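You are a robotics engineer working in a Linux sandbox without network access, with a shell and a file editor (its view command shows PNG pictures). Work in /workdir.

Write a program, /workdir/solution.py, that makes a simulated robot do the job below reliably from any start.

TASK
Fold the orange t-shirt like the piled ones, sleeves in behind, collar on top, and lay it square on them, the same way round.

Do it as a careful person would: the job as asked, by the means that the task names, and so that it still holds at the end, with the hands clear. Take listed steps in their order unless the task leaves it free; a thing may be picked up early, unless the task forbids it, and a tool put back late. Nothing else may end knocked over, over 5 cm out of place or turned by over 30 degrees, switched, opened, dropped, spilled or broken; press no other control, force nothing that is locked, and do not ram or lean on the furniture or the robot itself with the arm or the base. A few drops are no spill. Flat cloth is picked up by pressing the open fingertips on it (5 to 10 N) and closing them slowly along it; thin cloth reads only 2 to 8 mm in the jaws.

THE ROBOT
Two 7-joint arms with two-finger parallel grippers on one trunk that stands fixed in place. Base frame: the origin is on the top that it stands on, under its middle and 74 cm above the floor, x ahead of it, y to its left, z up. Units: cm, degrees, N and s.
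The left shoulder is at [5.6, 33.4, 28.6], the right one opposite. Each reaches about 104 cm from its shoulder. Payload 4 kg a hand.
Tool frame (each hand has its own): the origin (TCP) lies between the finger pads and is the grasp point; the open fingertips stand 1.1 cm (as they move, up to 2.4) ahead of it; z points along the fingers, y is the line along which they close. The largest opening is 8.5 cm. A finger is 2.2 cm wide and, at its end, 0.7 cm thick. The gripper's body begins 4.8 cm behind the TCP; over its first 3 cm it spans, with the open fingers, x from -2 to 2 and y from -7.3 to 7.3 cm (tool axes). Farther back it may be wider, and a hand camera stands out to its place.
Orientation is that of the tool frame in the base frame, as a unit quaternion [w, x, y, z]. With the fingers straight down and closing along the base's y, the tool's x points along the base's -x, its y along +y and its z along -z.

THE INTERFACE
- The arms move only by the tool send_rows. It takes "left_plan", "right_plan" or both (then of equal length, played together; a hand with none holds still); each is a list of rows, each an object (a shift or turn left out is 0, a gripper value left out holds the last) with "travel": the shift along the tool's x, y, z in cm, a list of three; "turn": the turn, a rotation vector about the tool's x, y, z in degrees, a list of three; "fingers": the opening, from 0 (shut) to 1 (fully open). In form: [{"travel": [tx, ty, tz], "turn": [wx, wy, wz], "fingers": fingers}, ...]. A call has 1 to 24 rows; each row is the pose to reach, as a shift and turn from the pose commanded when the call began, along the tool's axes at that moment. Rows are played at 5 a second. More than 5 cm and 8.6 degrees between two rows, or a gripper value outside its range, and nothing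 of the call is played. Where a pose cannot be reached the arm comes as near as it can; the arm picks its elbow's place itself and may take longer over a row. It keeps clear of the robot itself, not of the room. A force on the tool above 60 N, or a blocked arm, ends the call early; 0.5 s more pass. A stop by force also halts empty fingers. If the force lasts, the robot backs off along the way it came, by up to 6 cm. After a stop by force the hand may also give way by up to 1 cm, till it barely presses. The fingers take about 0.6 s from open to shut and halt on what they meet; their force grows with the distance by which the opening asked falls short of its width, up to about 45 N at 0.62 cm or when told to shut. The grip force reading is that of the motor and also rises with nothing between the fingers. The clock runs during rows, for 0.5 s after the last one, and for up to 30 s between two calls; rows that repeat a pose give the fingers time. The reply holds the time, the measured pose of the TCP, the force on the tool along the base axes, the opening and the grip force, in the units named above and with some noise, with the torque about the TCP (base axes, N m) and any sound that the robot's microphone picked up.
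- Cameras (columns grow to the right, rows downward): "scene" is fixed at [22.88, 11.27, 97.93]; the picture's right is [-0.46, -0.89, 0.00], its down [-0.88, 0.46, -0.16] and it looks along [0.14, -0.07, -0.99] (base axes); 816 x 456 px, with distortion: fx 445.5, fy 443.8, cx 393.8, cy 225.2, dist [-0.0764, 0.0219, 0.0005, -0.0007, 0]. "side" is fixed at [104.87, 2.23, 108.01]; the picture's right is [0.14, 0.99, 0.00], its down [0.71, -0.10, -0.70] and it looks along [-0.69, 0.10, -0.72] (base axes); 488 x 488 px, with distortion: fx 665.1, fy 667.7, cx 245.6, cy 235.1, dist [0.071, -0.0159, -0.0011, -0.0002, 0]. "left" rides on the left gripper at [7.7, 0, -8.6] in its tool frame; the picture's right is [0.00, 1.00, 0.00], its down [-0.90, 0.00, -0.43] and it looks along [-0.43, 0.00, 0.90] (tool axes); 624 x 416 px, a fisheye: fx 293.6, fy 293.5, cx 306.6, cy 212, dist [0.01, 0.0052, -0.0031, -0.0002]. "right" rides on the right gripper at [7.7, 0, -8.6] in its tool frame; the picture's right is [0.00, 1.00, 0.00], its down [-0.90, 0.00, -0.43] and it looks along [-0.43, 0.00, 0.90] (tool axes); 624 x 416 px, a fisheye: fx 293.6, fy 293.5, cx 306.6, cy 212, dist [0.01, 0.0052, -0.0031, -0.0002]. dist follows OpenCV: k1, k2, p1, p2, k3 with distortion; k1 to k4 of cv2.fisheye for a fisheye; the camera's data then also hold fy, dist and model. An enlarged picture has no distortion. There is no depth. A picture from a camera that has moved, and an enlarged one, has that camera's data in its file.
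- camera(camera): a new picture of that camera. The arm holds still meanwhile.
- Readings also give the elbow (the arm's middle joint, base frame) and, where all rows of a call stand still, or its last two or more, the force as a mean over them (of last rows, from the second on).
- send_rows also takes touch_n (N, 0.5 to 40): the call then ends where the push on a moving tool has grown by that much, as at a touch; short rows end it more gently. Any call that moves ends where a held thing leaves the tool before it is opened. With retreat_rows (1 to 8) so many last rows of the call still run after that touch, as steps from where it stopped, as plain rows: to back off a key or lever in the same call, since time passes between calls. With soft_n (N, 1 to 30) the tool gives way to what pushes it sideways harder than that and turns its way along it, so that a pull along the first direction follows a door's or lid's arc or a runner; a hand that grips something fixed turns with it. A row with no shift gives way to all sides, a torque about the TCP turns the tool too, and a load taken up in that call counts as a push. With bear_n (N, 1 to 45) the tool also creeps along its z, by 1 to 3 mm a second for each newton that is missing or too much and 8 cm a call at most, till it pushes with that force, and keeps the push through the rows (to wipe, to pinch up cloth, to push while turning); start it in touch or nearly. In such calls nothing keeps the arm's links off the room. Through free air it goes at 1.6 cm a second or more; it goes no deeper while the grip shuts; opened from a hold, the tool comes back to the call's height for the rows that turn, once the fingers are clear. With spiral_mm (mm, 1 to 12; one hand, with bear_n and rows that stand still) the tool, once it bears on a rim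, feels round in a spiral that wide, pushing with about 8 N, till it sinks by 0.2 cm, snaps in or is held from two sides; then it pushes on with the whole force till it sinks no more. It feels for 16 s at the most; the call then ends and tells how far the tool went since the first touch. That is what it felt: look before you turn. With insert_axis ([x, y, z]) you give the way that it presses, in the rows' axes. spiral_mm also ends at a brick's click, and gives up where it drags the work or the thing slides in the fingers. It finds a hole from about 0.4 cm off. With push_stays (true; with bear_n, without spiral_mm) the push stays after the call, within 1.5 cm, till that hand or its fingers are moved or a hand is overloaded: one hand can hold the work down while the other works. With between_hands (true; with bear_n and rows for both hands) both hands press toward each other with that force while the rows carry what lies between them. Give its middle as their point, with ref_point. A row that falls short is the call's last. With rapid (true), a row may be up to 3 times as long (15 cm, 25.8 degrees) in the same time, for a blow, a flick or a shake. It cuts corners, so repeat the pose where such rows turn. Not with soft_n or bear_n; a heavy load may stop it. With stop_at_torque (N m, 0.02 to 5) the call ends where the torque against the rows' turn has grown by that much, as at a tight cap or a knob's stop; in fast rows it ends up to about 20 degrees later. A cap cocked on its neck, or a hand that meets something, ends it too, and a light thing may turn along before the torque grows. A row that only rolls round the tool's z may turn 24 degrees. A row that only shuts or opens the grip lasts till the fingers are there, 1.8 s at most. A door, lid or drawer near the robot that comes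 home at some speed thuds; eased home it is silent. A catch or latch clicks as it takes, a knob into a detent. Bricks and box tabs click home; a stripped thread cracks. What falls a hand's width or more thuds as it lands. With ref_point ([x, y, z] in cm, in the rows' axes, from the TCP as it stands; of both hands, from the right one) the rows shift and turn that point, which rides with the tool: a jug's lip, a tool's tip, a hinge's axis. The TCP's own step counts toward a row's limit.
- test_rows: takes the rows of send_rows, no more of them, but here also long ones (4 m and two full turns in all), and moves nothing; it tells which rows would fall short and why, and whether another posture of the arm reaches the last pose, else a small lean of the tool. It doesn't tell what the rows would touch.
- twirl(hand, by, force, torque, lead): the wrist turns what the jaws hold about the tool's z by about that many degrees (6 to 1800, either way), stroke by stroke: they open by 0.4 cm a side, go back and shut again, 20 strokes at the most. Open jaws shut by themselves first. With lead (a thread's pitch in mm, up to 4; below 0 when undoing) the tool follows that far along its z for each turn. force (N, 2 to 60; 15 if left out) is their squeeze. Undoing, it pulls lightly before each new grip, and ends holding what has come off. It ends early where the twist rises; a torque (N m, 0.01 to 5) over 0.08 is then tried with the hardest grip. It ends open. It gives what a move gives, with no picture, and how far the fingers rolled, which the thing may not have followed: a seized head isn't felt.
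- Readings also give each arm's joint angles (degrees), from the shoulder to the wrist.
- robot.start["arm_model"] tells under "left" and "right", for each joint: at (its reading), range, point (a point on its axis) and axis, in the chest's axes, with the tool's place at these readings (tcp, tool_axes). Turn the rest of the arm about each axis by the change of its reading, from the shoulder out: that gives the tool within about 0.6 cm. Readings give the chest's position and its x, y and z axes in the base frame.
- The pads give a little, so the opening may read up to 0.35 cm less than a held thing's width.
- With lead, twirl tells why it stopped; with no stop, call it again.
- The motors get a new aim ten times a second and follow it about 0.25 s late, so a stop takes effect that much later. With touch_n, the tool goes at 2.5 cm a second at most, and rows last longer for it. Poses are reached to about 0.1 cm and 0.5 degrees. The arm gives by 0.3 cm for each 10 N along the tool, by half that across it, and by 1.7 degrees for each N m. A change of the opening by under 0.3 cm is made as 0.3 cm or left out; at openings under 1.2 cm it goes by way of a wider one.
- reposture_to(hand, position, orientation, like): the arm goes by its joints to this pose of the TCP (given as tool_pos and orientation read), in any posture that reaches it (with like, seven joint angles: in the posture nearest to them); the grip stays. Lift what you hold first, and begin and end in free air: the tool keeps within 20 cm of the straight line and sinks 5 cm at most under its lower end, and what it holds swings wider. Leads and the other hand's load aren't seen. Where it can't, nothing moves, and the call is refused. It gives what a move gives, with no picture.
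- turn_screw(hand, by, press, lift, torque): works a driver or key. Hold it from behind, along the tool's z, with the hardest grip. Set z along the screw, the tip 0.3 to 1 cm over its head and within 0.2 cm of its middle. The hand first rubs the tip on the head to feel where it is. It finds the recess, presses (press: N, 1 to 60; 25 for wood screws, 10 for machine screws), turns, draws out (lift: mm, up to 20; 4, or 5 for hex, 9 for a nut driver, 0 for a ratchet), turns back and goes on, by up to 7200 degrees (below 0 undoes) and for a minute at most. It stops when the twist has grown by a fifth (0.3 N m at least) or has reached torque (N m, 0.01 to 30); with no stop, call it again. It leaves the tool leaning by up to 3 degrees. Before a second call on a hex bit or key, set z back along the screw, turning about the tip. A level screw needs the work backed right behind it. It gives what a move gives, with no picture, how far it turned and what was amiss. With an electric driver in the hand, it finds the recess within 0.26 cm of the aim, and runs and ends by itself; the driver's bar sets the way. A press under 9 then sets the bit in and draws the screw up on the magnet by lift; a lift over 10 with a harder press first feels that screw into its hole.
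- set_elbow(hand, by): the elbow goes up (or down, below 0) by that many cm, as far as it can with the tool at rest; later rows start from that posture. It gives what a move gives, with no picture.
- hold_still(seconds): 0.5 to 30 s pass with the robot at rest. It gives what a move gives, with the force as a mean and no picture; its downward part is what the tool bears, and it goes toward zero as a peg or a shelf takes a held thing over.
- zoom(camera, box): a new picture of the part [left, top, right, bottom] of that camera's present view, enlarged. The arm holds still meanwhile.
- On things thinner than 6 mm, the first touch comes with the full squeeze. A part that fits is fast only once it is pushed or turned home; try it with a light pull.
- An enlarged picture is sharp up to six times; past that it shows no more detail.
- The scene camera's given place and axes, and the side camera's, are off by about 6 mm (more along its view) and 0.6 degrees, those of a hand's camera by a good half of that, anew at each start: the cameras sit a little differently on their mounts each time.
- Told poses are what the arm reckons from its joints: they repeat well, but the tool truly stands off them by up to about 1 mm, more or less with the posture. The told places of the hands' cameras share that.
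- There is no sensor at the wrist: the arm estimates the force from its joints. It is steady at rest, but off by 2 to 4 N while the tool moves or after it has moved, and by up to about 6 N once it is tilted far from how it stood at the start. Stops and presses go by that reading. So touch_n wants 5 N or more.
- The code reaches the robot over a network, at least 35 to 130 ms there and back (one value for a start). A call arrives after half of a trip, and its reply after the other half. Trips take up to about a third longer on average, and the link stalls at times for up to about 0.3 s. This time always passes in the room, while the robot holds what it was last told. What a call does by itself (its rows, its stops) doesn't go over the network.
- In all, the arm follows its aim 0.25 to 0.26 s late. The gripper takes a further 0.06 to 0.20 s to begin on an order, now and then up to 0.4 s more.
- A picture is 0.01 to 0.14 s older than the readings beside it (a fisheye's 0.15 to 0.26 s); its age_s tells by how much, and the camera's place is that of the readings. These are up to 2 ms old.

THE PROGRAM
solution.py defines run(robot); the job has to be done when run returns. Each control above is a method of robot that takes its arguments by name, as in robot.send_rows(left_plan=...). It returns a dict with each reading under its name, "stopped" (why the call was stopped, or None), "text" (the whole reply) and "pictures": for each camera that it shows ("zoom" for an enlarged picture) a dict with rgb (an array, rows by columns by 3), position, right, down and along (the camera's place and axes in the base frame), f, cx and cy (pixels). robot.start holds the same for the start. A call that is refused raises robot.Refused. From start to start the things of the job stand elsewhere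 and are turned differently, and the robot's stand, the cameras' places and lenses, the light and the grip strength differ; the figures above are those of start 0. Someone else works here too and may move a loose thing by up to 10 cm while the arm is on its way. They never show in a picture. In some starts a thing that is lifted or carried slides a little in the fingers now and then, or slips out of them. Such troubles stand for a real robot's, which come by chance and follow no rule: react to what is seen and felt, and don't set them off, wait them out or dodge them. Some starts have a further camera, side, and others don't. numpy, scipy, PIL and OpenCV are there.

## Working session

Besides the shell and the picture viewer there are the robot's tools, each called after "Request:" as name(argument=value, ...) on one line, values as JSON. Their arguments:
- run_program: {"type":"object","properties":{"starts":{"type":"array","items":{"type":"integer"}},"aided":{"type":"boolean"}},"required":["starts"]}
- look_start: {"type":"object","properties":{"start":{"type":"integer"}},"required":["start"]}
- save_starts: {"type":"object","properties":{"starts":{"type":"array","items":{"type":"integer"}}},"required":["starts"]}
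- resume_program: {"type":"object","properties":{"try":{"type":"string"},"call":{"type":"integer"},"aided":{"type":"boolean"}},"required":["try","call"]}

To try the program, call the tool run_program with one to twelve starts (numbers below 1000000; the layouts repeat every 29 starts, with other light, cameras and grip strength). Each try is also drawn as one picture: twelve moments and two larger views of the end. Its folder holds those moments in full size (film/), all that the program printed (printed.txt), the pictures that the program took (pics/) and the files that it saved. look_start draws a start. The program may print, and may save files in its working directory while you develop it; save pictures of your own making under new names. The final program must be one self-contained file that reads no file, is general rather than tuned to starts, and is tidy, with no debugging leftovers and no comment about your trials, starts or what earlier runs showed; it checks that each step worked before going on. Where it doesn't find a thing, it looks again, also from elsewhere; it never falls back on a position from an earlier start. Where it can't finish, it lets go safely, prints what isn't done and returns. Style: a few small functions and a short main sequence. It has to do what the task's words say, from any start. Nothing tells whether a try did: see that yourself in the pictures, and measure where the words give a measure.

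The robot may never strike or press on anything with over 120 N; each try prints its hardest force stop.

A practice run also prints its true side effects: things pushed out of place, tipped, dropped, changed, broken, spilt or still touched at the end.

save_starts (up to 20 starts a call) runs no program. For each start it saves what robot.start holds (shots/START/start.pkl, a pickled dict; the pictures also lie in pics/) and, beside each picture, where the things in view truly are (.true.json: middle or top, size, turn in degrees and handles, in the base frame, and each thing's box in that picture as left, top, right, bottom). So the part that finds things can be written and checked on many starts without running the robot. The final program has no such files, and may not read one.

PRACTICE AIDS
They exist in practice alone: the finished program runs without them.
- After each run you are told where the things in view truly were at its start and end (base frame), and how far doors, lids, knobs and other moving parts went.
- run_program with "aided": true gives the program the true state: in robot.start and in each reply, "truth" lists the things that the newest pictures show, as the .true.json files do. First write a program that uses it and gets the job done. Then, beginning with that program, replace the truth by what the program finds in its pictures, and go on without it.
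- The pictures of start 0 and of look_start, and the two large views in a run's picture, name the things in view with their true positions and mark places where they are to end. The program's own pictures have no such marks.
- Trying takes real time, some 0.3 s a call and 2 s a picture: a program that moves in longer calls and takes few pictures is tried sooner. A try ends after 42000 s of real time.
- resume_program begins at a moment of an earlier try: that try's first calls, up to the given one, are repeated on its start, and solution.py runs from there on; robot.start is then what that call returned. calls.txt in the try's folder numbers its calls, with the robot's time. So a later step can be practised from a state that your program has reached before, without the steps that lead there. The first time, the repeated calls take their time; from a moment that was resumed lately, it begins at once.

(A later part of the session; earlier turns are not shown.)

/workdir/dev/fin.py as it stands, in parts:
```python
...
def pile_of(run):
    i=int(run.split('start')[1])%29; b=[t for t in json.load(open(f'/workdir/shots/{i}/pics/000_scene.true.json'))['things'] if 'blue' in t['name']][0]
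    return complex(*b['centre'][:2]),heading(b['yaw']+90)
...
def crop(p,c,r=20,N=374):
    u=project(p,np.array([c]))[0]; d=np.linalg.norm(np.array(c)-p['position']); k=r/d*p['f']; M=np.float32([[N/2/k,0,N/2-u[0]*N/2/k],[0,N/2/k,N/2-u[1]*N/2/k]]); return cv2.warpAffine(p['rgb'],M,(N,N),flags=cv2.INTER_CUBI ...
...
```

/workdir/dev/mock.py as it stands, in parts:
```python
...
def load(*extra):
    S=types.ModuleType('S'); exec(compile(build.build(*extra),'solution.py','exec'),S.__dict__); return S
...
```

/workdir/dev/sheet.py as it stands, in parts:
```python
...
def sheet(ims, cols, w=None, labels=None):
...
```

View /workdir/tmp/a.png

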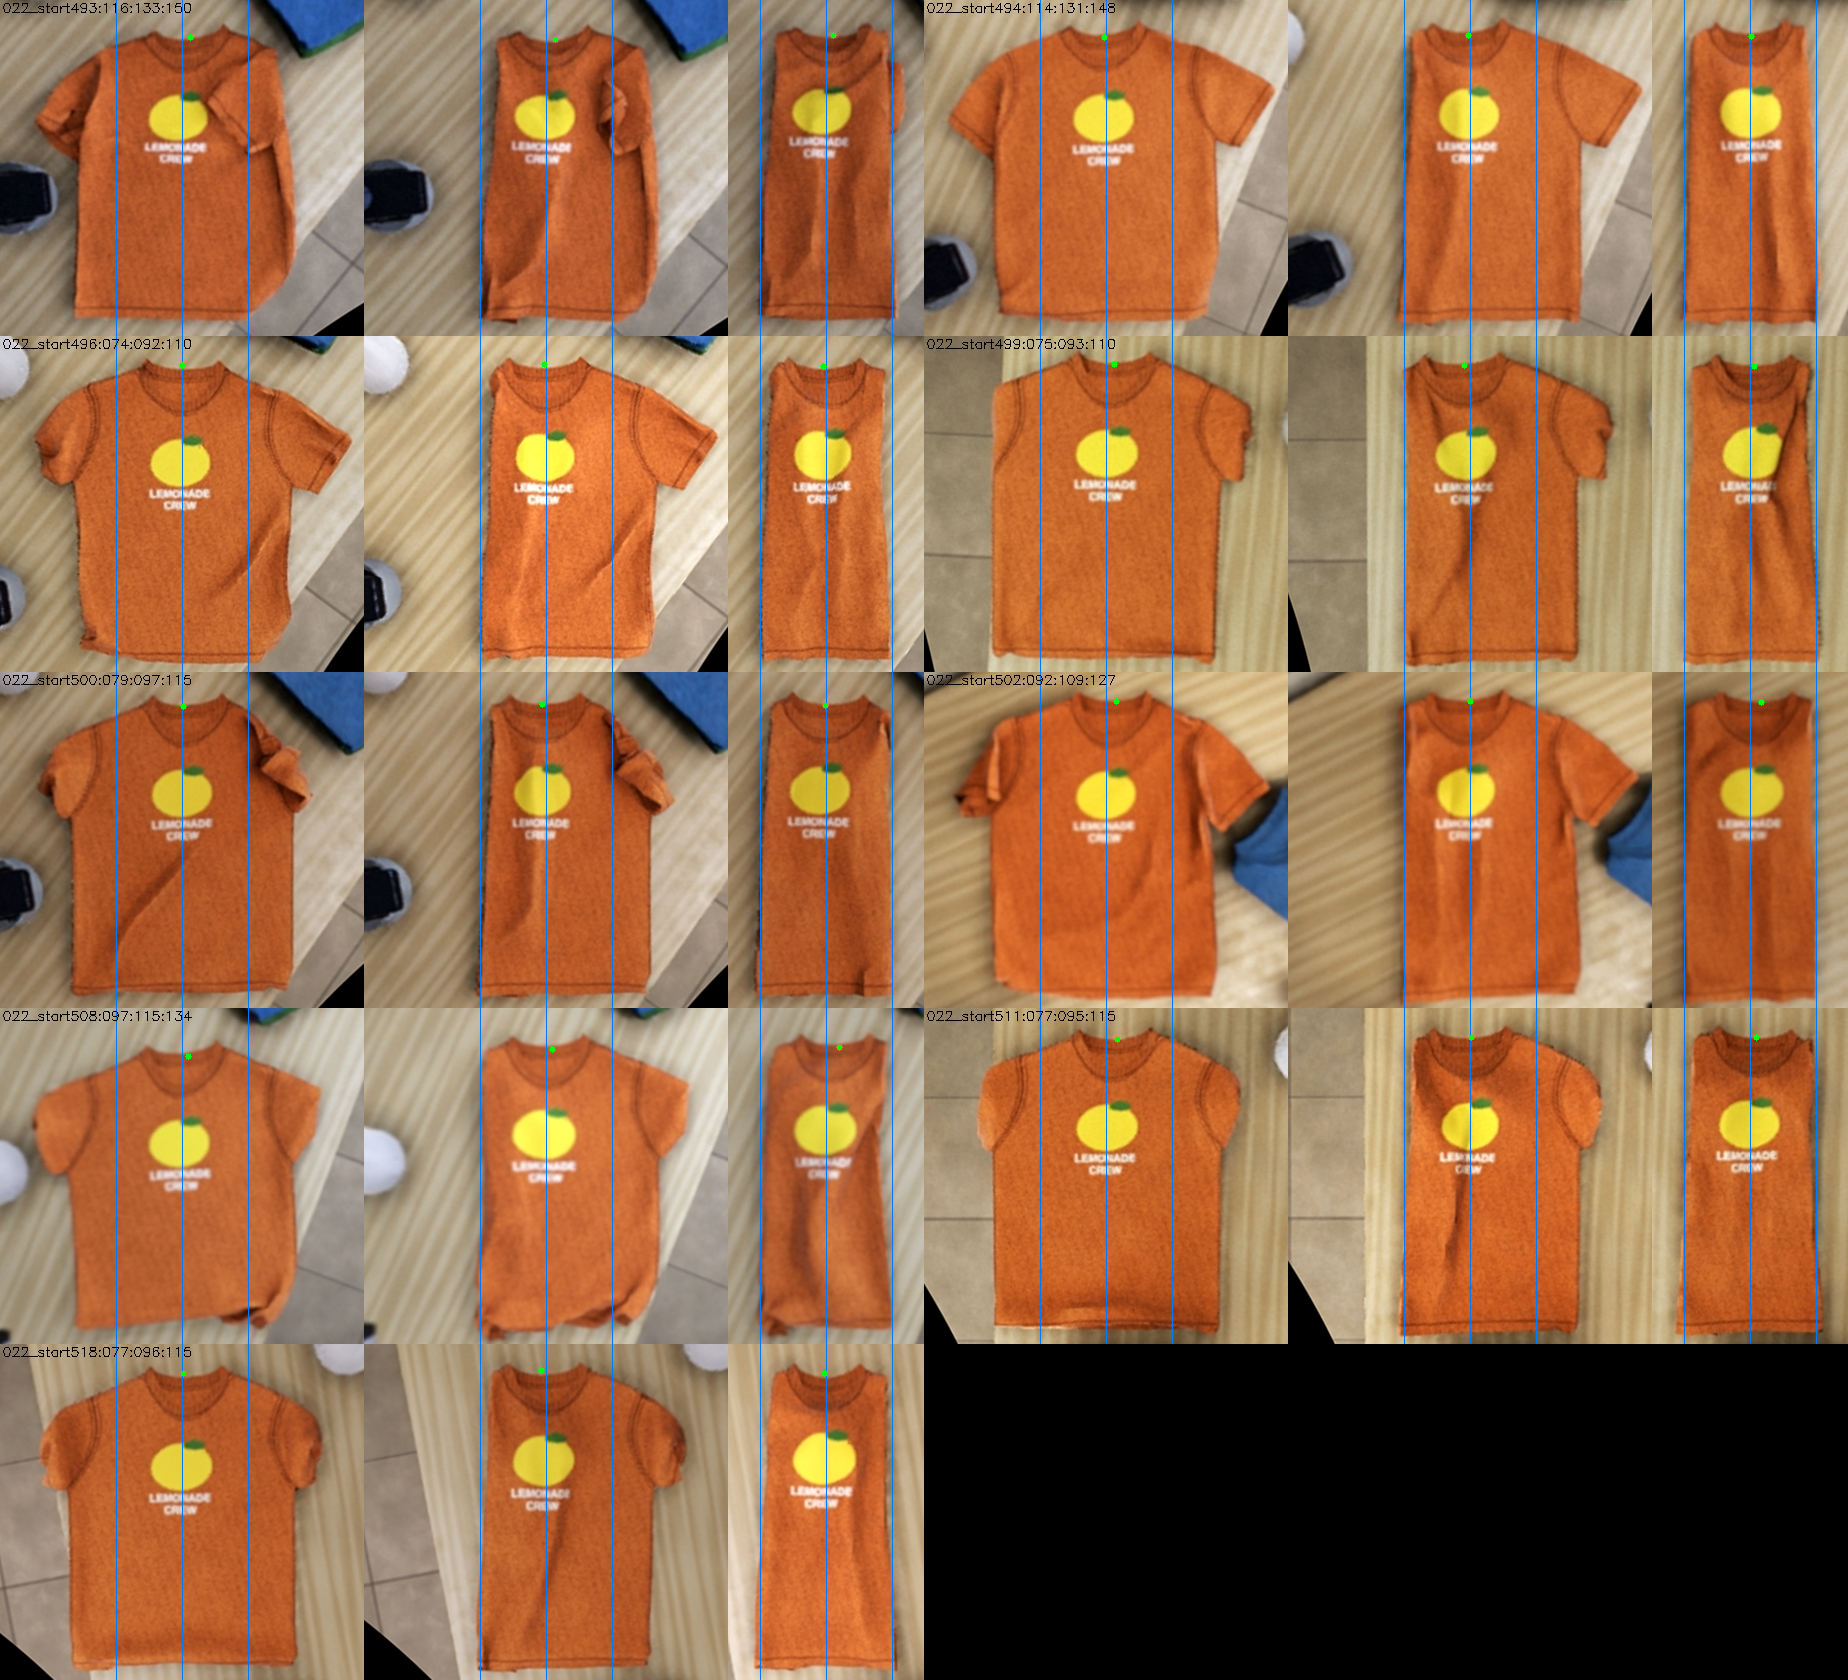

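```bash
cd /workdir; for r in 508 499; do awk '/WAIST/{p=1} /ALL/{p=0} p' runs/022_start$r/log.txt | grep -v "TRUTH" | cut -c1-270; ls runs/022_start$r/pics/*.png | tail -12 | xargs -n1 basename | tr '\n' ' '; echo; done; cat > tmp/g5.py <<'E'
"""piling pictures from the fixed cameras"""
import sys; sys.path.insert(0,'/workdir/dev')
from fin import *
ims=[];labs=[]
for run in sys.argv[1:]:
    o,a=pile_of(run); F=sorted(glob.glob(f'/workdir/runs/{run}/pics/*.png'))
    for cam_,ks in (('side',(3,2,1)),('scene',(3,1))):
        G=[f for f in F if cam_ in f and not os.path.basename(f).startswith('000')]
        for k in ks:
            if len(G)<k: ims.append(np.zeros((374,374,3),np.uint8)); labs.append(''); continue
            hang=cam_=='side' and k==3; ims.append(crop(load(G[-k]),[o.real+10*a.real*hang,o.imag+10*a.imag*hang,16 if hang else 6],24 if hang else 18)); labs.append(run[-3:]+' '+os.path.basename(G[-k])[:9])
cv2.imwrite('/workdir/tmp/a.png',sheet(ims,5,None,labs))
E
python3 tmp/g5.py 022_start508 022_start499 022_start493 022_start511
```

```text
   WAIST {}
113 t222.6 w5120 look_for_pile/look_at/travel  | l [31.3,10.4,46.1,-41.9,3.5,-3.4] F[0,-0,-0] w8.51 ff0 q[26,2,-16,72,0,101,0] | r [32.8,-37.6,44,-9.5,0,0.3] F[0,-0,-1] w8.47 ff0 q[-4,-5,5,82,0,102,0]
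   pile True (29.7,11.7) 149.6 21.7 x 18.1
   piling 68.4
115 t227.3 w5137 pinch/hover_over/travel  | l [35.2,-26.6,12.8,23.2,-36.6,-15.4] F[0,-0,1] w6.03 ff0 q[44,71,-12,27,-26,96,-72] | r [25.4,-30.8,12.2,22.8,-18.6,-8.1] F[0,-1,0] w5.99 ff0 q[11,17,-2,127,5,56,6]
118 t229.5 w5149 pile_up/pinch/press_and_close  | l [35,-26.8,2.7,23.1,-36.8,-15.7] F[-1,-0,0] w6.03 ff0 q[44,78,-12,31,-26,86,-66] | r [25.5,-30.7,2.4,22.7,-18.4,-7.8] F[1,1,-0] w5.99 ff0 q[12,32,-1,132,7,35,4]
119 t231.6 w5200 pile_up/pinch/press_and_close  | l [35.1,-26.8,0.7,22.5,-36.9,-15.8] F[-1,-1,3] w5.07 ff0 q[44,80,-12,30,-26,86,-64] !! stopped in row 1 (left hand): TOUCH li 
120 t233.5 w5262 pile_up/pinch/press_and_close  | r [25.4,-30.7,0.3,22.7,-18.3,-7.8] F[0,0,4] w6.03 ff0 q[12,36,-0,133,7,30,3] !! stopped in row 1 (right hand): TOUCH l 
121 t235.1 w5328 pile_up/pinch/press_and_close  | l [35.2,-26.8,0.9,22.6,-36.8,-16.2] F[-1,-2,5] w0.44 ff10 q[44,79,-12,31,-26,85,-64] | r [25.5,-30.6,0.7,22.7,-18.4,-7.9] F[1,-1,16] w1.52 ff5 q[12,36,-0,133,7,32,3]
122 t240.3 w5563 pile_up/hang/carry  | l [21,22.6,28.8,59.1,-6.1,-56.9] F[-3,-2,0] w0.37 ff24 q[-55,6,-12,133,-32,90,-1] | r [15.9,13.9,28.6,59.7,-35.3,11.6] F[-1,0,-1] w0.55 ff18 q[32,34,-39,79,-17,77,-2]
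125 t244.6 w5764 pile_up/pile_up/carry  | l [39.9,12,6.5,59.8,10.7,-52.5] F[-2,-2,1] w0.37 ff23 q[-33,52,-30,136,-93,30,47] | r [34.6,2.8,6.7,59.7,-51.3,6.8] F[-1,0,-0] w0.55 ff18 q[18,70,-30,60,-7,92,22]
128 t247.4 w5838 pile_up/let_go/glide  | l [39.9,12,18.6,59.7,11,-52.6] F[-1,-2,1] w3.55 ff0 q[-30,26,-24,133,-71,46,10] | r [34.6,2.8,18.6,59.8,-42.7,11.8] F[2,0,-1] w3.48 ff0 q[14,52,-34,69,-10,90,20]
134_right.png 137_left.png 139_left.png 140_right.png 147_scene.png 148_side.png 150_scene.png 151_side.png 153_scene.png 154_side.png 155_scene.png 158_left.png 
   WAIST {}
94 t166.5 w3814 look_for_pile/look_at/travel  | l [36.2,17.5,46,-27.3,2.2,-0.7] F[-0,0,-1] w8.52 ff0 q[20,4,-8,70,1,104,-0] | r [32.6,-37.7,43.9,-10.2,0.2,0.2] F[-1,-0,0] w8.47 ff0 q[6,-6,14,83,1,102,-2]
   pile True (32.4,19.4) -161.5 21.9 x 17.9
   piling 19.9
96 t169.8 w3828 pinch/hover_over/travel  | l [30.5,-19.5,12.3,1.7,9.8,0.1] F[-0,-1,-0] w6.04 ff0 q[65,42,-9,76,18,60,-82] | r [41.5,-19,12.3,1.5,-20.2,-0.7] F[-2,-3,2] w6.0 ff0 q[20,35,5,93,-8,72,-10]
99 t171.2 w3849 pile_up/pinch/press_and_close  | l [30.6,-19.2,2.2,1.8,10.1,0.4] F[0,-1,-1] w6.04 ff0 q[67,50,-6,82,20,47,-86] | r [41.5,-19,2.3,1.5,-20.1,-0.5] F[0,-1,0] w6.0 ff0 q[19,45,4,97,-9,58,-8]
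100 t173.3 w3916 pile_up/pinch/press_and_close  | l [30.6,-19.4,0.1,1.8,10.2,0.2] F[-1,-2,4] w5.12 ff0 q[67,52,-5,82,20,45,-87] !! stopped in row 1 (left hand): TOUCH li 
101 t175.3 w4012 pile_up/pinch/press_and_close  | r [41.6,-19,0.2,1.6,-20,-0.5] F[-1,-1,3] w6.0 ff0 q[19,47,3,98,-9,55,-8] !! stopped in row 1 (right hand): TOUCH l 
102 t176.8 w4091 pile_up/pinch/press_and_close  | l [30.7,-19.4,0.4,1.8,10.3,0.1] F[-2,0,7] w0.55 ff10 q[67,52,-5,82,20,45,-86] | r [41.7,-18.7,0.6,2,-19.8,-0.5] F[-1,1,13] w0.79 ff14 q[19,47,3,97,-9,56,-8]
103 t180.2 w4268 pile_up/hang/carry  | l [22.7,5.1,31,-42.1,30.3,-1.2] F[0,-3,-1] w0.36 ff30 q[74,-3,-15,113,31,71,-58] | r [30.2,-1.9,31,-42.5,-30.3,14.5] F[-1,-1,2] w0.65 ff19 q[32,23,3,82,-28,95,-68]
104 t183.4 w4446 pile_up/hang/carry  | l [18.4,20.1,28.9,-71.7,-27.4,-32.1] F[1,-3,0] w0.36 ff30 q[100,-40,72,123,-4,76,38] | r [21.7,10.4,29,-71.8,-21.8,26.7] F[-1,-1,0] w0.65 ff19 q[48,15,2,98,-38,67,-102]
107 t184.4 w4496 hang/unwind/settle  | l [18.4,20.1,28.9,-71.7,-27.6,-32.3] F[1,-2,0] w0.36 ff30 q[101,-42,71,123,-3,76,36]
108 t188.5 w4728 pile_up/pile_up/carry  | l [39,27.5,6.6,-71.3,-19.7,-17] F[-1,-2,0] w0.36 ff30 q[134,-57,115,108,33,64,39] | r [42.5,17,6.6,-71.5,5.2,22.7] F[-1,-0,1] w0.65 ff18 q[54,42,10,94,-39,29,-87]
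111 t191.1 w4826 pile_up/let_go/glide  | l [38.9,27.6,18.6,-71.3,-19.4,-16.9] F[-1,-1,-1] w3.48 ff0 q[129,-47,105,101,22,79,41] | r [42.5,17,18.6,-71.5,5.1,22.7] F[-0,-1,1] w3.55 ff0 q[59,33,18,87,-31,46,-98]
110_right.png 113_left.png 115_left.png 116_right.png 124_scene.png 125_side.png 128_scene.png 129_side.png 131_scene.png 132_side.png 133_scene.png 138_left.png 
```

```bash
cd /workdir; wc -l src/*.py; awk 'length>120' src/*.py; cat src/a_base.py src/b_see.py
```

```text
   68 src/a_base.py
  218 src/b_see.py
  284 src/c_arm.py
  687 src/d_job.py
 1257 total
"""Fold the orange t-shirt like the piled ones and lay it square on them.

Places on the table are complex numbers (x + iy, cm) and directions are unit complex numbers.
A tool pose is [x, y, z, yaw, lean x, lean y]: the fingers point down but for the lean, and
yaw is the bearing of the hand's camera.
"""
import contextlib
import itertools
from collections import namedtuple

import cv2
import numpy as np
from scipy import ndimage
from scipy.spatial import cKDTree
from scipy.spatial.transform import Rotation


class Setback(Exception):
    """A step did not come out as it should."""


class Impasse(Exception):
    """The job cannot be finished."""


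def heading(degrees):
    return np.exp(1j * np.radians(degrees))


def bearing(direction):
    return np.degrees(np.angle(direction))


def unit(vector):
    return vector / (np.abs(vector) + 1e-9)


def wrap(degrees):
    return (degrees + 180) % 360 - 180


def over(value):
    return np.maximum(value, 0)


def cheapest(results):
    return min(results, key=lambda result: result[0])


def xy(places):
    return np.stack([np.real(places), np.imag(places)], -1)


def trace(corners, step=0.5):
    """Evenly spaced points along a line through the corners."""
    corners = np.asarray(corners, complex)
    along = np.r_[0, np.cumsum(np.abs(np.diff(corners)))]
    return np.interp(np.arange(step / 2, along[-1], step), along, corners)


class Frame(namedtuple("Frame", "origin ahead")):
    """A place and a direction on the table; local points are ahead + i * leftward."""

    def world(self, local):
        return self.origin + self.ahead * local

    def local(self, world):
        return (world - self.origin) / self.ahead


# ---------------------------------------------------------------- seeing

CELL = 0.25
MAP_CORNER = -20 - 90j
MAP = MAP_CORNER + CELL * (np.arange(480)[:, None] + 1j * np.arange(720))


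def lookup(layer, places):
    """The values of a map layer at these places."""
    cells = np.rint(xy(np.asarray(places) - MAP_CORNER) / CELL).astype(int)
    return layer[np.clip(cells[..., 0], 0, MAP.shape[0] - 1), np.clip(cells[..., 1], 0, MAP.shape[1] - 1)]


def disc(radius):
    size = 2 * round(radius / CELL) + 1
    return cv2.getStructuringElement(cv2.MORPH_ELLIPSE, (size, size))


def morph(mask, operation, radius):
    return cv2.morphologyEx(mask.astype(np.uint8), operation, disc(radius)) > 0


def depth_in(mask):
    """How far each cell lies inside the mask, in cm; below 0 outside."""
    inside, outside = (cv2.distanceTransform(m.astype(np.uint8), cv2.DIST_L2, 5) for m in (mask, ~mask))
    return CELL * np.clip(inside - outside - np.where(mask, 0.5, -0.5), -400, 400)


def largest(mask):
    labels, count = ndimage.label(mask)
    return labels == 1 + np.argmax(np.bincount(labels.ravel())[1:]) if count else mask


def area(mask):
    return mask.sum() * CELL ** 2


def outline(mask):
    """The points round a mask, anticlockwise."""
    ring = max(cv2.findContours(mask.astype(np.uint8), cv2.RETR_EXTERNAL, cv2.CHAIN_APPROX_NONE)[0], key=len)
    return trace(MAP[ring[:, 0, 1], ring[:, 0, 0]], CELL)


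def from_above(picture, height):
    """A hand camera's picture redrawn on the map, for things at that height; black where unseen."""
    rays = np.dstack([MAP.real, MAP.imag, np.full(MAP.shape, height)]) - picture["position"]
    right, down, along = (rays @ np.asarray(picture[axis]) for axis in ("right", "down", "along"))
    off_axis = np.hypot(right, down) + 1e-9
    angle = np.arctan2(off_axis, along)
    scale = angle * np.polyval([*picture["dist"][3::-1], 1], angle ** 2) / off_axis
    columns = np.where(angle < 1.05, right * scale * picture["f"] + picture["cx"], -9)
    rows = down * scale * picture["fy"] + picture["cy"]
    return cv2.remap(picture["rgb"], columns.astype(np.float32), rows.astype(np.float32), cv2.INTER_LINEAR)


def tints(image, blur):
    """Redness, yellowness and brightness of each cell."""
    smooth = cv2.GaussianBlur(image.astype(np.float32), (0, 0), blur / CELL)
    red, green, blue = np.log(smooth + 6).transpose(2, 0, 1)
    return red - green, green - blue, smooth.max(2)


View = namedtuple("View", "shirt printed blue seen")


def read_view(picture, height=0.4):
    """Masks of the orange shirt, its yellow print, the blue pile and all that the picture shows."""
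    image = from_above(picture, height)
    redness, yellowness, brightness = tints(image, 0.2)
    seen = morph(brightness > 28, cv2.MORPH_OPEN, 0.5)
    bare = seen & (np.abs(redness - 0.2) < 0.3)
    bare_red, bare_yellow = (np.median(tint[bare]) if bare.any() else 0.2 for tint in (redness, yellowness))
    orange = seen & (redness > bare_red + 0.26)
    if area(orange) > 50:
        orange &= redness > (bare_red + np.percentile(redness[orange], 30)) / 2 - 0.03
    printed = morph(seen & ~orange & (yellowness > bare_yellow + 0.45), cv2.MORPH_OPEN, 0.5)
    printed &= morph(orange, cv2.MORPH_DILATE, 3)
    shirt = morph(morph(orange | printed, cv2.MORPH_CLOSE, 0.5), cv2.MORPH_OPEN, 0.5)
    shirt = ndimage.binary_fill_holes(largest(shirt))
    blue = largest(morph(seen & (redness + yellowness < bare_red + bare_yellow - 0.65), cv2.MORPH_OPEN, 0.5))
    return View(shirt, printed & shirt, ndimage.binary_fill_holes(blue), seen)


def grain_of(image):
    """The run of the stripes at each cell, as a doubled angle; long where they are all parallel."""
    shade = np.log(image[..., 1].astype(np.float32) + 6)
    slope_x, slope_y = np.gradient(cv2.GaussianBlur(shade, (0, 0), 1) - cv2.GaussianBlur(shade, (0, 0), 4))
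    return ndimage.gaussian_filter(unit((slope_x + 1j * slope_y) ** 2), 1.5 / CELL)


def woodiness(picture):
    """How much each cell looks like the top before the robot (-2 to 2, 0 if unknown), and its grain."""
    image, view = from_above(picture, 0), read_view(picture)
    redness, yellowness, brightness = tints(image, 0.7)
    cloth = morph(view.shirt | view.blue, cv2.MORPH_DILATE, 4)
    known = morph(view.seen & (brightness > 55), cv2.MORPH_ERODE, 2.5) & ~cloth
    sample = known & (np.abs(MAP - 20) < 25)
    hue, grain = yellowness - 1.7 * redness, grain_of(image)
    run = unit((grain * np.abs(grain) ** 6)[sample].sum())
    score = np.clip((hue - np.percentile(hue[sample], 60)) / 0.03 + 1.2, -1, 1)
    score += np.clip(((grain / run).real - 0.45) / 0.25, -1, 1)
    return np.where(cloth, 1, score * known), run


def find_table(pictures):
    """The bare table top: the rectangle that holds the most wood, less what stands on it."""
    scores, runs = zip(*map(woodiness, pictures))
    wood, places = ((np.sum(scores, 0) - 0.3) * (MAP.real > 10))[::2, ::2].ravel(), MAP[::2, ::2].ravel()
    best = -np.inf
    for across in np.sqrt(unit(sum(runs))) * heading(np.arange(-2, 2.1)):
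        ways = across * 1j ** np.arange(4)
        reach = (places / ways[:, None]).real
        least = (FOOTINGS / ways[:, None]).real.max(1) + 4
        edges = least + 20
        for side in [*range(4)] * 2:
            within = np.delete(reach < edges[:, None], side, 0).all(0) & (reach[side] > least[side])
            gain = np.cumsum(np.bincount((2 * (reach[side, within] - least[side])).astype(int), wood[within], 1))
            edges[side] = least[side] + (1 + np.argmax(gain)) / 2
        total = wood[(reach < edges[:, None]).all(0)].sum()
        if total > best:
            best, top = total, ((MAP / ways[:, None, None]).real < edges[:, None, None]).all(0)
    foreign = ndimage.gaussian_filter(np.max(scores, 0), 2 / CELL) < 0.2
    foreign = morph(foreign & top & (MAP.real > 20), cv2.MORPH_OPEN, 4)
    return top, morph(foreign, cv2.MORPH_DILATE, 4)


Box = namedtuple("Box", "frame length width")
PILE_TOP = 4.2


def find_pile(view):
    """The top shirt of the pile, its frame pointing to the collar, and whether it is in full view."""
    middle, size, angle = cv2.minAreaRect(xy(outline(view.blue)).astype(np.float32))
    width, length = sorted(size)
    frame = Frame(complex(*middle), heading(angle + 90 * (size[1] > size[0])))
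    local = frame.local(MAP[view.blue])
    central = local.real[np.abs(local.imag) < 2]
    if central.max() + central.min() > 0:
        frame = Frame(frame.origin, -frame.ahead)
    hidden = morph(view.blue, cv2.MORPH_DILATE, 1.5) & view.shirt
    return Box(frame, length, width), area(view.blue) > 0.85 * length * width and area(hidden) < 9


# The flat shirt from the middle between its neck points: toward the collar + i * across.
NECK, SHOULDER, CUFF, ARMPIT, HEM = 5.35j, -4.2 + 14j, -12.7 + 24.3j, -17.4 + 15.3j, -41.5 + 15.3j
NECKLINE = [np.conj(NECK), -1.4 - 2.6j, -1.7, -1.4 + 2.6j, NECK]
UPPER_EDGE = [[-2 - 9.5j, *NECKLINE, SHOULDER, CUFF, -18.6 + 20.3j, ARMPIT]]
YOKE = [[-2.7 - 11j, *NECKLINE, -2.7 + 11j]]
COLLAR = [[-0.7 - 6.4j, -5.1j, -0.9 - 3j, -1.25, -0.9 + 3j, 5.1j, -0.7 + 6.4j]]
SKIRT = [[HEM + 17, HEM, np.conj(HEM), np.conj(HEM) + 17]]


def mirrored(edges):
    return [np.conj(edge[::-1]) for edge in edges]


def frames_round(frame, shift, turn, shifts=5, turns=5):
    steps = np.linspace(-shift, shift, shifts)
    x, y, angle = (grid.reshape(-1, 1) for grid in np.meshgrid(steps, steps, np.linspace(-turn, turn, turns)))
    return Frame(frame.origin + x + 1j * y, frame.ahead * heading(angle))


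def match(mask, edges, near=None, hidden=None, within=12):
    """The least misfit in cm of these anticlockwise edges on the mask's outline, and the frame in which they lie so.

    Where a map layer tells that cloth may be hidden, a miss counts for little.
    """
    lines = [trace(edge, 1.0) for edge in edges]
    inward = np.concatenate([1j * unit(np.gradient(line)) for line in lines])
    points, depth = np.concatenate(lines), depth_in(mask)
    pivot = points.mean()
    probes, wanted = np.r_[points + 0.6 * inward, points - 0.6 * inward] - pivot, np.repeat([0.6, -0.6], len(points))
    worst = np.full(MAP.shape, 2.5) if hidden is None else np.where(hidden & (depth > -7), 0.8, 2.5)

    def best(frames, every=1):
        places = frames.world(probes[::every])
        misses = np.minimum(np.abs(lookup(depth, places) - wanted[::every]), lookup(worst, places))
        errors = np.sqrt((misses ** 2).mean(1))
        return [(errors[k], Frame(frames.origin[k, 0], frames.ahead[k, 0])) for k in np.argsort(errors)[:12]]

    if near:
        seeds = best(frames_round(Frame(near.world(pivot), near.ahead), within, 24, 25, 13), 2)[:1]
    else:
        spots = MAP[::5, ::5][depth[::5, ::5] > -3]
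        origins, angles = (grid.reshape(-1, 1) for grid in np.meshgrid(spots, np.arange(0, 360, 8)))
        seeds = best(Frame(origins, heading(angles)), 3)
    for shift, turn in ((1, 4), (0.3, 1.2)):
        seeds = [best(frames_round(frame, shift, turn))[0] for _, frame in seeds]
    error, frame = cheapest(seeds)
    return error, Frame(frame.world(-pivot), frame.ahead)


def likeliest_match(mask, edges, guess, hidden=None):
    """Like match, but a fit near the guess goes before a slightly better one elsewhere."""
    near, anywhere = (match(mask, edges, frame, hidden) for frame in (guess, None))
    return near if near[0] < anywhere[0] + 0.25 else anywhere


def find_collar(shirt, guess):
    """How unlike a collar the outline is near a guess (1 is too unlike), and the middle between its points."""
    misfit, collar = match(shirt, COLLAR, guess, within=4.5)
    return misfit / 0.6, collar.origin


def corner_at(mask, tip):
    """A frame at a place on the mask's outline that points out of the mask."""
    return Frame(tip, unit(tip - MAP[mask & (np.abs(MAP - tip) < 5)].mean()))


def box_round(mask, ahead):
    """The tightest box round a mask that points roughly that way."""
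    directions = ahead * heading(np.arange(-20, 20.1, 0.5))
    local = xy(outline(mask) / directions[:, None])
    low, high = np.percentile(local, [2, 98], axis=1)
    k = np.argmin((high - low).prod(1))
    return Box(Frame(complex(*(high + low)[k] / 2) * directions[k], directions[k]), *(high - low)[k])
```

```bash
cd /workdir; cat src/c_arm.py
```

```text
# ---------------------------------------------------------------- arms

HANDS = ("left", "right")
BASE = {"left": 6 + 33j, "right": 6 - 33j}
FOOTINGS = np.array([0, *BASE.values()])
SHOULDER_HEIGHT, UPPER_ARM, FOREARM = 28.6, 42.1, 31.4
TIP, WRIST = 2.4, 33.4  # from the shut fingertips back to the TCP, and to the wrist
HAND_BALLS = np.array([[0, 0, -2, 2], [0, 2.6, -7, 2.8], [0, -2.6, -7, 2.8], [0, 0, -12.5, 4.3], [0, 0, -19, 4.6],
                       [0, 0, -26, 4.6], [0, 0, -WRIST, 5.2], [7.7, 0, -12, 2.7], [5.5, 2.5, -18.5, 3],
                       [5.5, -2.5, -18.5, 3]])
FIXED_BALLS = np.array([[0, 0, 3, 6], [2, 0, 10, 5], [-13, 0, 70, 12]] + [[-z / 4, 0, z, 3] for z in range(18, 60, 7)]
                       + [[base.real, base.imag, z, 5] for base in BASE.values() for z in (4, 12, 20, 28)])
LOW, HOVER, FARTHEST = 9, 12, 68  # heights of the fingertips, and how far ahead any part of an arm may go
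LINK_RADII = [5.4, 6.5, 8, 5.2, 6, 7.5, 9]  # wider toward the elbow, which the arm places by itself
LEANS = np.r_[0, (np.array([[10], [22], [35], [50], [68]]) * heading(np.arange(0, 360, 30))).ravel()]


def make_pose(place, height, yaw, lean=0):
    return np.stack(np.broadcast_arrays(np.real(place), np.imag(place), height, yaw, np.real(lean), np.imag(lean)), -1)


def place_of(pose):
    return pose[..., 0] + 1j * pose[..., 1]


def raised(pose, by):
    return pose + make_pose(0, by, 0)


def turned(poses):
    """The tool's rotations at these poses."""
    _, _, _, yaw, lean_x, lean_y = np.reshape(poses, (-1, 6)).T
    upright = Rotation.from_euler("xz", np.c_[np.full_like(yaw, 180), yaw], degrees=True)
    return Rotation.from_rotvec(np.c_[lean_y, -lean_x, 0 * yaw], degrees=True) * upright


def dot(a, b):
    return (a * b).sum(-1, keepdims=True)


def normed(vectors):
    return vectors / np.sqrt(dot(vectors, vectors) + 1e-9)


def gaps(balls, others):
    """The least gap between each set of balls and each other set."""
    a, b = balls.reshape(-1, 4), others.reshape(-1, 4)
    squares = dot(a[:, :3], a[:, :3]) + dot(b[:, :3], b[:, :3]).T - 2 * a[:, :3] @ b[:, :3].T
    gap = np.sqrt(over(squares)) - a[:, 3:] - b[:, 3]
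    return gap.reshape(*balls.shape[:2], *others.shape[:2]).min((1, 3))


def posture(hand, poses):
    """How awkward these poses are for the arm with its elbow up, and balls that cover the arm."""
    poses = np.reshape(poses, (-1, 6))
    axes = turned(poses).as_matrix()
    centres = poses[:, None, :3] + HAND_BALLS[:, :3] @ axes.transpose(0, 2, 1)
    shoulder, wrist = np.r_[xy(BASE[hand]), SHOULDER_HEIGHT], centres[:, 6]
    span, line = np.linalg.norm(wrist - shoulder, axis=1, keepdims=True), normed(wrist - shoulder)
    along = (UPPER_ARM ** 2 - FOREARM ** 2 + span ** 2) / (2 * span)
    upward = normed([0, 0, 1] - line * line[:, 2:])
    elbow = shoulder + along * line + np.sqrt(over(UPPER_ARM ** 2 - along ** 2)) * upward
    forearm, fingers = normed(wrist - elbow), axes[..., 2]
    hinge, outward = normed(np.cross(fingers, forearm)), place_of(wrist) - BASE[hand]
    bend = np.degrees(np.arccos(np.clip(dot(forearm, fingers)[:, 0], -1, 1)))
    roll = np.degrees(np.arccos(np.clip(dot(hinge, axes[..., 1])[:, 0], -1, 1)))
    roll = np.maximum(roll, np.abs(poses[:, 3] - bearing(outward)))
    links = np.stack([start + share * (elbow - start) for start in (wrist, shoulder + 0 * wrist)
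                      for share in (0.25, 0.5, 0.75)] + [elbow], 1)
    balls = np.concatenate([np.dstack([centres, 0 * centres[..., 0] + HAND_BALLS[:, 3]]),
                            np.dstack([links, 0 * links[..., 0] + LINK_RADII])], 1)
    room = np.minimum(gaps(balls[:, :12], FIXED_BALLS[None])[:, 0], (balls[:, 1:, 2] - balls[:, 1:, 3]).min(1))
    behind, ahead = ((BASE[hand] - place_of(elbow)) / unit(outward)).real, (balls[..., 0] + balls[..., 3]).max(1)
    excess = [29.5 - span[:, 0], span[:, 0] - 68, (bend - 102) / 3, (25 - bend) / 4, (roll - 130) / 9,
              (behind - 3) / 3, (20 - np.abs(outward)) / 3, (-3 - outward.real) / 3, 1.5 * (2.5 - room),
              ahead - FARTHEST]
    return (over(np.array(excess)) ** 2).sum(0), balls


class Course:
    """A hand's way with the leans it could take at each pose.

    For a pinch both fingertips stay level. With a roll, the hand keeps that lean along the pinched ridge.
    """

    def __init__(self, hand, way, surcharge=0, roll=None):
        low, ridge = way[:, 2:3] < LOW, heading(way[:, 3:4])
        self.leans = np.tile(LEANS, (len(way), 1)) if roll is None else ridge * (roll + 1j * np.linspace(-48, 48, 9))
        if low[0]:
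            self.leans[0] = ridge[0] * (np.linspace(-42, 42, len(LEANS)) if roll is None else roll)
        self.hand, self.poses = hand, way[:, None] + make_pose(0, 0, 0, self.leans)
        strain, balls = posture(hand, self.poses)
        self.costs = strain.reshape(self.leans.shape) + np.abs(self.leans) ** 2 / np.where(low, 900, 2400)
        self.costs += surcharge / len(way)
        if low[0]:
            self.costs[0] += posture(hand, raised(self.poses[0], HOVER))[0]
        self.balls = balls.reshape(*self.leans.shape, -1, 4)
        self.least = self.costs.min(1).sum()

    def costs_after(self, k, last):
        """The costs of the leans at a pose after that lean at the one before; the wrist keeps off the arm's base."""
        midway = place_of(self.balls[k, :, 6] + self.balls[k - 1, last, 6]) / 2 - BASE[self.hand]
        change = np.abs(self.leans[k] - self.leans[k - 1, last])
        return self.costs[k] + change ** 2 / 900 + (over(22 - np.abs(midway)) / 3) ** 2


def fit_pair(first, second, limit=np.inf):
    """The leans with which two courses stay in reach and clear of each other: the cost and the ways."""
    total, chosen = 0, []
    for k in range(len(first.poses)):
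        costs = [course.costs_after(k, chosen[-1][n]) if k else course.costs[0]
                 for n, course in enumerate((first, second))]
        for spread in (0, 6):
            a, b = (np.flatnonzero(cost <= cost.min() + spread) for cost in costs)
            clash = over(5 - gaps(first.balls[k, a], second.balls[k, b])) ** 2
            if not clash.any():
                break
        both = costs[0][a, None] + costs[1][b] + clash
        i, j = np.unravel_index(both.argmin(), both.shape)
        total += both[i, j]
        chosen.append((a[i], b[j]))
        if total > limit:
            return np.inf, None
    steps = np.arange(len(chosen))
    return total, {course.hand: course.poses[steps, pick] for course, pick in zip((first, second), zip(*chosen))}


def best_pair(pairs):
    best = np.inf, None
    for first, second in sorted(pairs, key=lambda pair: pair[0].least + pair[1].least):
        if first.least + second.least < best[0]:
            best = cheapest([best, fit_pair(first, second, best[0])])
    return best


def pinch_courses(hand, way, twists, rolls):
    """The courses of a hand for a way that begins with a pinch: either way round, and a little twisted."""
    for flip, twist, roll in itertools.product((0, 180), twists, rolls):
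        course = way + make_pose(0, 0, flip + twist)
        off = course[:, 3] - bearing(place_of(course) - BASE[hand])
        course[:, 3] -= 360 * round((off.min() + off.max()) / 720)
        yield Course(hand, course, abs(twist) / 18, roll)


def rest_pose(hand):
    outward = heading(10 * np.sign(BASE[hand].imag))
    return make_pose(BASE[hand] + 27 * outward, 44, bearing(outward))


def plan_ways(ways, twists=(0, -25, 25), rolls=(None,)):
    """Fit yaws and leans to the hands' ways: the cost, and each hand's poses. A hand with no way rests."""
    stops = len(next(iter(ways.values())))
    ways = {hand: ways.get(hand, np.tile(rest_pose(hand), (stops, 1))) for hand in HANDS}
    courses = [pinch_courses(hand, way, twists, rolls) if way[0, 2] < LOW else [Course(hand, way)]
               for hand, way in ways.items()]
    return best_pair(itertools.product(*courses))


def is_safe(ways):
    """Tell that both arms can follow these ways and stay apart."""
    (left_strain, left), (right_strain, right) = (posture(hand, ways[hand]) for hand in HANDS)
    return max(left_strain.max(), right_strain.max()) < 20 and gaps(left, right).diagonal().min() > 0


def reach_cost(hand, places):
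    """A quick guess at how awkward it is to work at these places."""
    distance = np.abs(places - BASE[hand])
    excess = [(30 - distance) / 9, (20 - distance) / 3, (distance - 63) / 10, (distance - 86) / 2,
              (19 - np.abs(places)) / 3, (12 - np.real(places)) / 4]
    return (over(np.array(excess)) ** 2).sum(0)


def pair_cost(left, right):
    """A quick guess at how awkward it is to have the hands at these places together."""
    apart = []
    for sign, hand, own, other in ((-1, "left", left, right), (1, "right", right, left)):
        seen = (other - BASE[hand]) * np.conj(unit(own - BASE[hand]))
        apart.append(np.where(seen.real < np.abs(own - BASE[hand]), sign * seen.imag, np.abs(own - other)))
    return reach_cost("left", left) + reach_cost("right", right) + (over(15 - np.minimum(*apart)) / 5) ** 2


class Rig:
    """The robot, moved by poses of the fingertips."""

    def __init__(self, robot):
        self.robot, self.state = robot, dict(robot.start)
        self.yaw, self.holding = dict.fromkeys(HANDS, 0), set()

    def call(self, control, **arguments):
        reply = getattr(self.robot, control)(**arguments)
        self.state.update(reply)
        return reply

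    def time(self):
        return self.state["time_s"]

    def picture(self, hand):
        return self.call("camera", camera=hand)["pictures"][hand]

    def tool(self, hand):
        position, orientation = self.state[hand + "_tool_pos"], self.state[hand + "_orientation"]
        return np.array(position), Rotation.from_quat(np.roll(orientation, -1))

    def pose(self, hand):
        position, rotation = self.tool(hand)
        fingers = rotation.apply([0, 0, 1])
        lean = unit(place_of(fingers)) * np.degrees(np.arccos(np.clip(-fingers[2], -1, 1)))
        yaw = -bearing(place_of((turned(make_pose(0, 0, 0, lean))[0].inv() * rotation).apply([1, 0, 0])))
        tip = position + TIP * fingers
        return make_pose(place_of(tip), tip[2], self.yaw[hand] + wrap(yaw - self.yaw[hand]), lean)

    def holds(self, hand, least=0.12):
        return least < self.state[hand + "_grip_width"] < 2.4

    def squeeze(self):
        """Ease and shut again any fingers that halted on the soft cloth short of their full force."""
        for hand in HANDS:
            if hand in self.holding and self.state[hand + "_finger_force"] < 15:
                eased = max(self.state[hand + "_grip_width"] + 0.06, 0.42)
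                self.call("send_rows", **{hand + "_plan": [{"fingers": eased / 8.5}, {"fingers": 0}]})

    def settle(self, hand, pose):
        """Go to a pose by the joints, with the elbow up and the wrist bent the usual way."""
        rotation, swivel = turned(pose)[0], float(-np.sign(BASE[hand].imag) * bearing(place_of(pose) - BASE[hand]))
        self.call("reposture_to", hand=hand, position=(pose[:3] - rotation.apply([0, 0, TIP])).tolist(),
                  orientation=np.roll(rotation.as_quat(), 1).tolist(), like=[swivel, 15, 0, 90, 0, 75, 0])
        self.yaw[hand] = pose[3]

    def unwind(self, limit=55):
        """Settle an arm whose elbow has swung out further than that or whose wrist has flipped."""
        for hand in HANDS:
            joints = self.state[hand + "_joint angles"]
            if abs(joints[2]) > limit or joints[5] < 0:
                with contextlib.suppress(self.robot.Refused):
                    self.settle(hand, self.pose(hand))

    def rows(self, hand, poses, openings):
        position, rotation = self.tool(hand)
        goals = turned(poses)
        travels = rotation.inv().apply(poses[:, :3] - goals.apply([0, 0, TIP]) - position)
        turns = (rotation.inv() * goals).as_rotvec(degrees=True)
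        return [{"travel": travel.tolist(), "turn": turn.tolist(),
                 **({} if np.isnan(cm) or hand in self.holding else {"fingers": cm / 8.5})}
                for travel, turn, cm in zip(travels, turns, openings)]

    def move(self, ways, openings=np.nan, step=4.4, **options):
        """Lead the hands through their poses together, free ones with these openings (cm); tell if they got there."""
        ways = {hand: np.vstack([self.pose(hand), way]) for hand, way in ways.items()}
        legs = np.abs(np.diff(list(ways.values()), axis=1))
        length, swing = np.linalg.norm(legs[..., :3], axis=2), np.linalg.norm(legs[..., 4:], axis=2) + legs[..., 3]
        counts = np.ceil(np.maximum(length / step, swing / 8.2).max(0) + 1e-6).astype(int)
        times = np.concatenate([k + np.arange(1, count + 1) / count for k, count in enumerate(counts)])
        openings = np.repeat(np.broadcast_to(openings, counts.shape), counts).astype(float)
        for part in np.array_split(np.arange(len(times)), np.ceil(len(times) / 24)):
            poses = {hand: np.array([np.interp(times[part], np.arange(len(way)), column) for column in way.T]).T
                     for hand, way in ways.items()}
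            plans = {hand + "_plan": self.rows(hand, poses[hand], openings[part]) for hand in ways}
            stopped = self.call("send_rows", **plans, **options)["stopped"]
            self.yaw.update({hand: poses[hand][:, 3].mean() for hand in ways})
            self.yaw.update({hand: self.pose(hand)[3] for hand in ways})
            if stopped or any(np.linalg.norm(self.pose(hand)[:3] - poses[hand][-1, :3]) > 1.5 for hand in ways):
                return False
        return True

    def glide(self, ways, openings=np.nan):
        """Like move, with the hands leaning further where reach or the other hand asks for it."""
        stops = len(next(iter(ways.values())))
        _, fitted = fit_pair(*(Course(hand, ways.get(hand, np.tile(self.pose(hand), (stops, 1)))) for hand in HANDS))
        return self.move({hand: fitted[hand] for hand in ways}, openings)

    def travel(self, goals, openings=np.nan):
        """Bring hands to new poses through free air, together or one after the other."""
        shares = np.linspace(0, 1, 7)[:, None]
        ways = {hand: self.pose(hand) + shares * (goals.get(hand, self.pose(hand)) - self.pose(hand)) for hand in HANDS}
        for hand in goals:
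            ways[hand][1:-1, 2] = np.maximum(ways[hand][1:-1, 2], HOVER)
        together, early, late = np.arange(1, 7), np.minimum(np.arange(1, 13), 6), over(np.arange(-5, 7))
        timings = [(together, together)] + [(early, late), (late, early)] * (len(goals) == 2)
        _, fitted = best_pair([[Course(hand, ways[hand][timing], len(timing) / 6)
                                for hand, timing in zip(HANDS, pair)] for pair in timings])
        if not self.move({hand: np.vstack([fitted[hand][:-1], goals[hand]]) for hand in goals}, openings):
            raise Setback("a hand did not get to its place")
```

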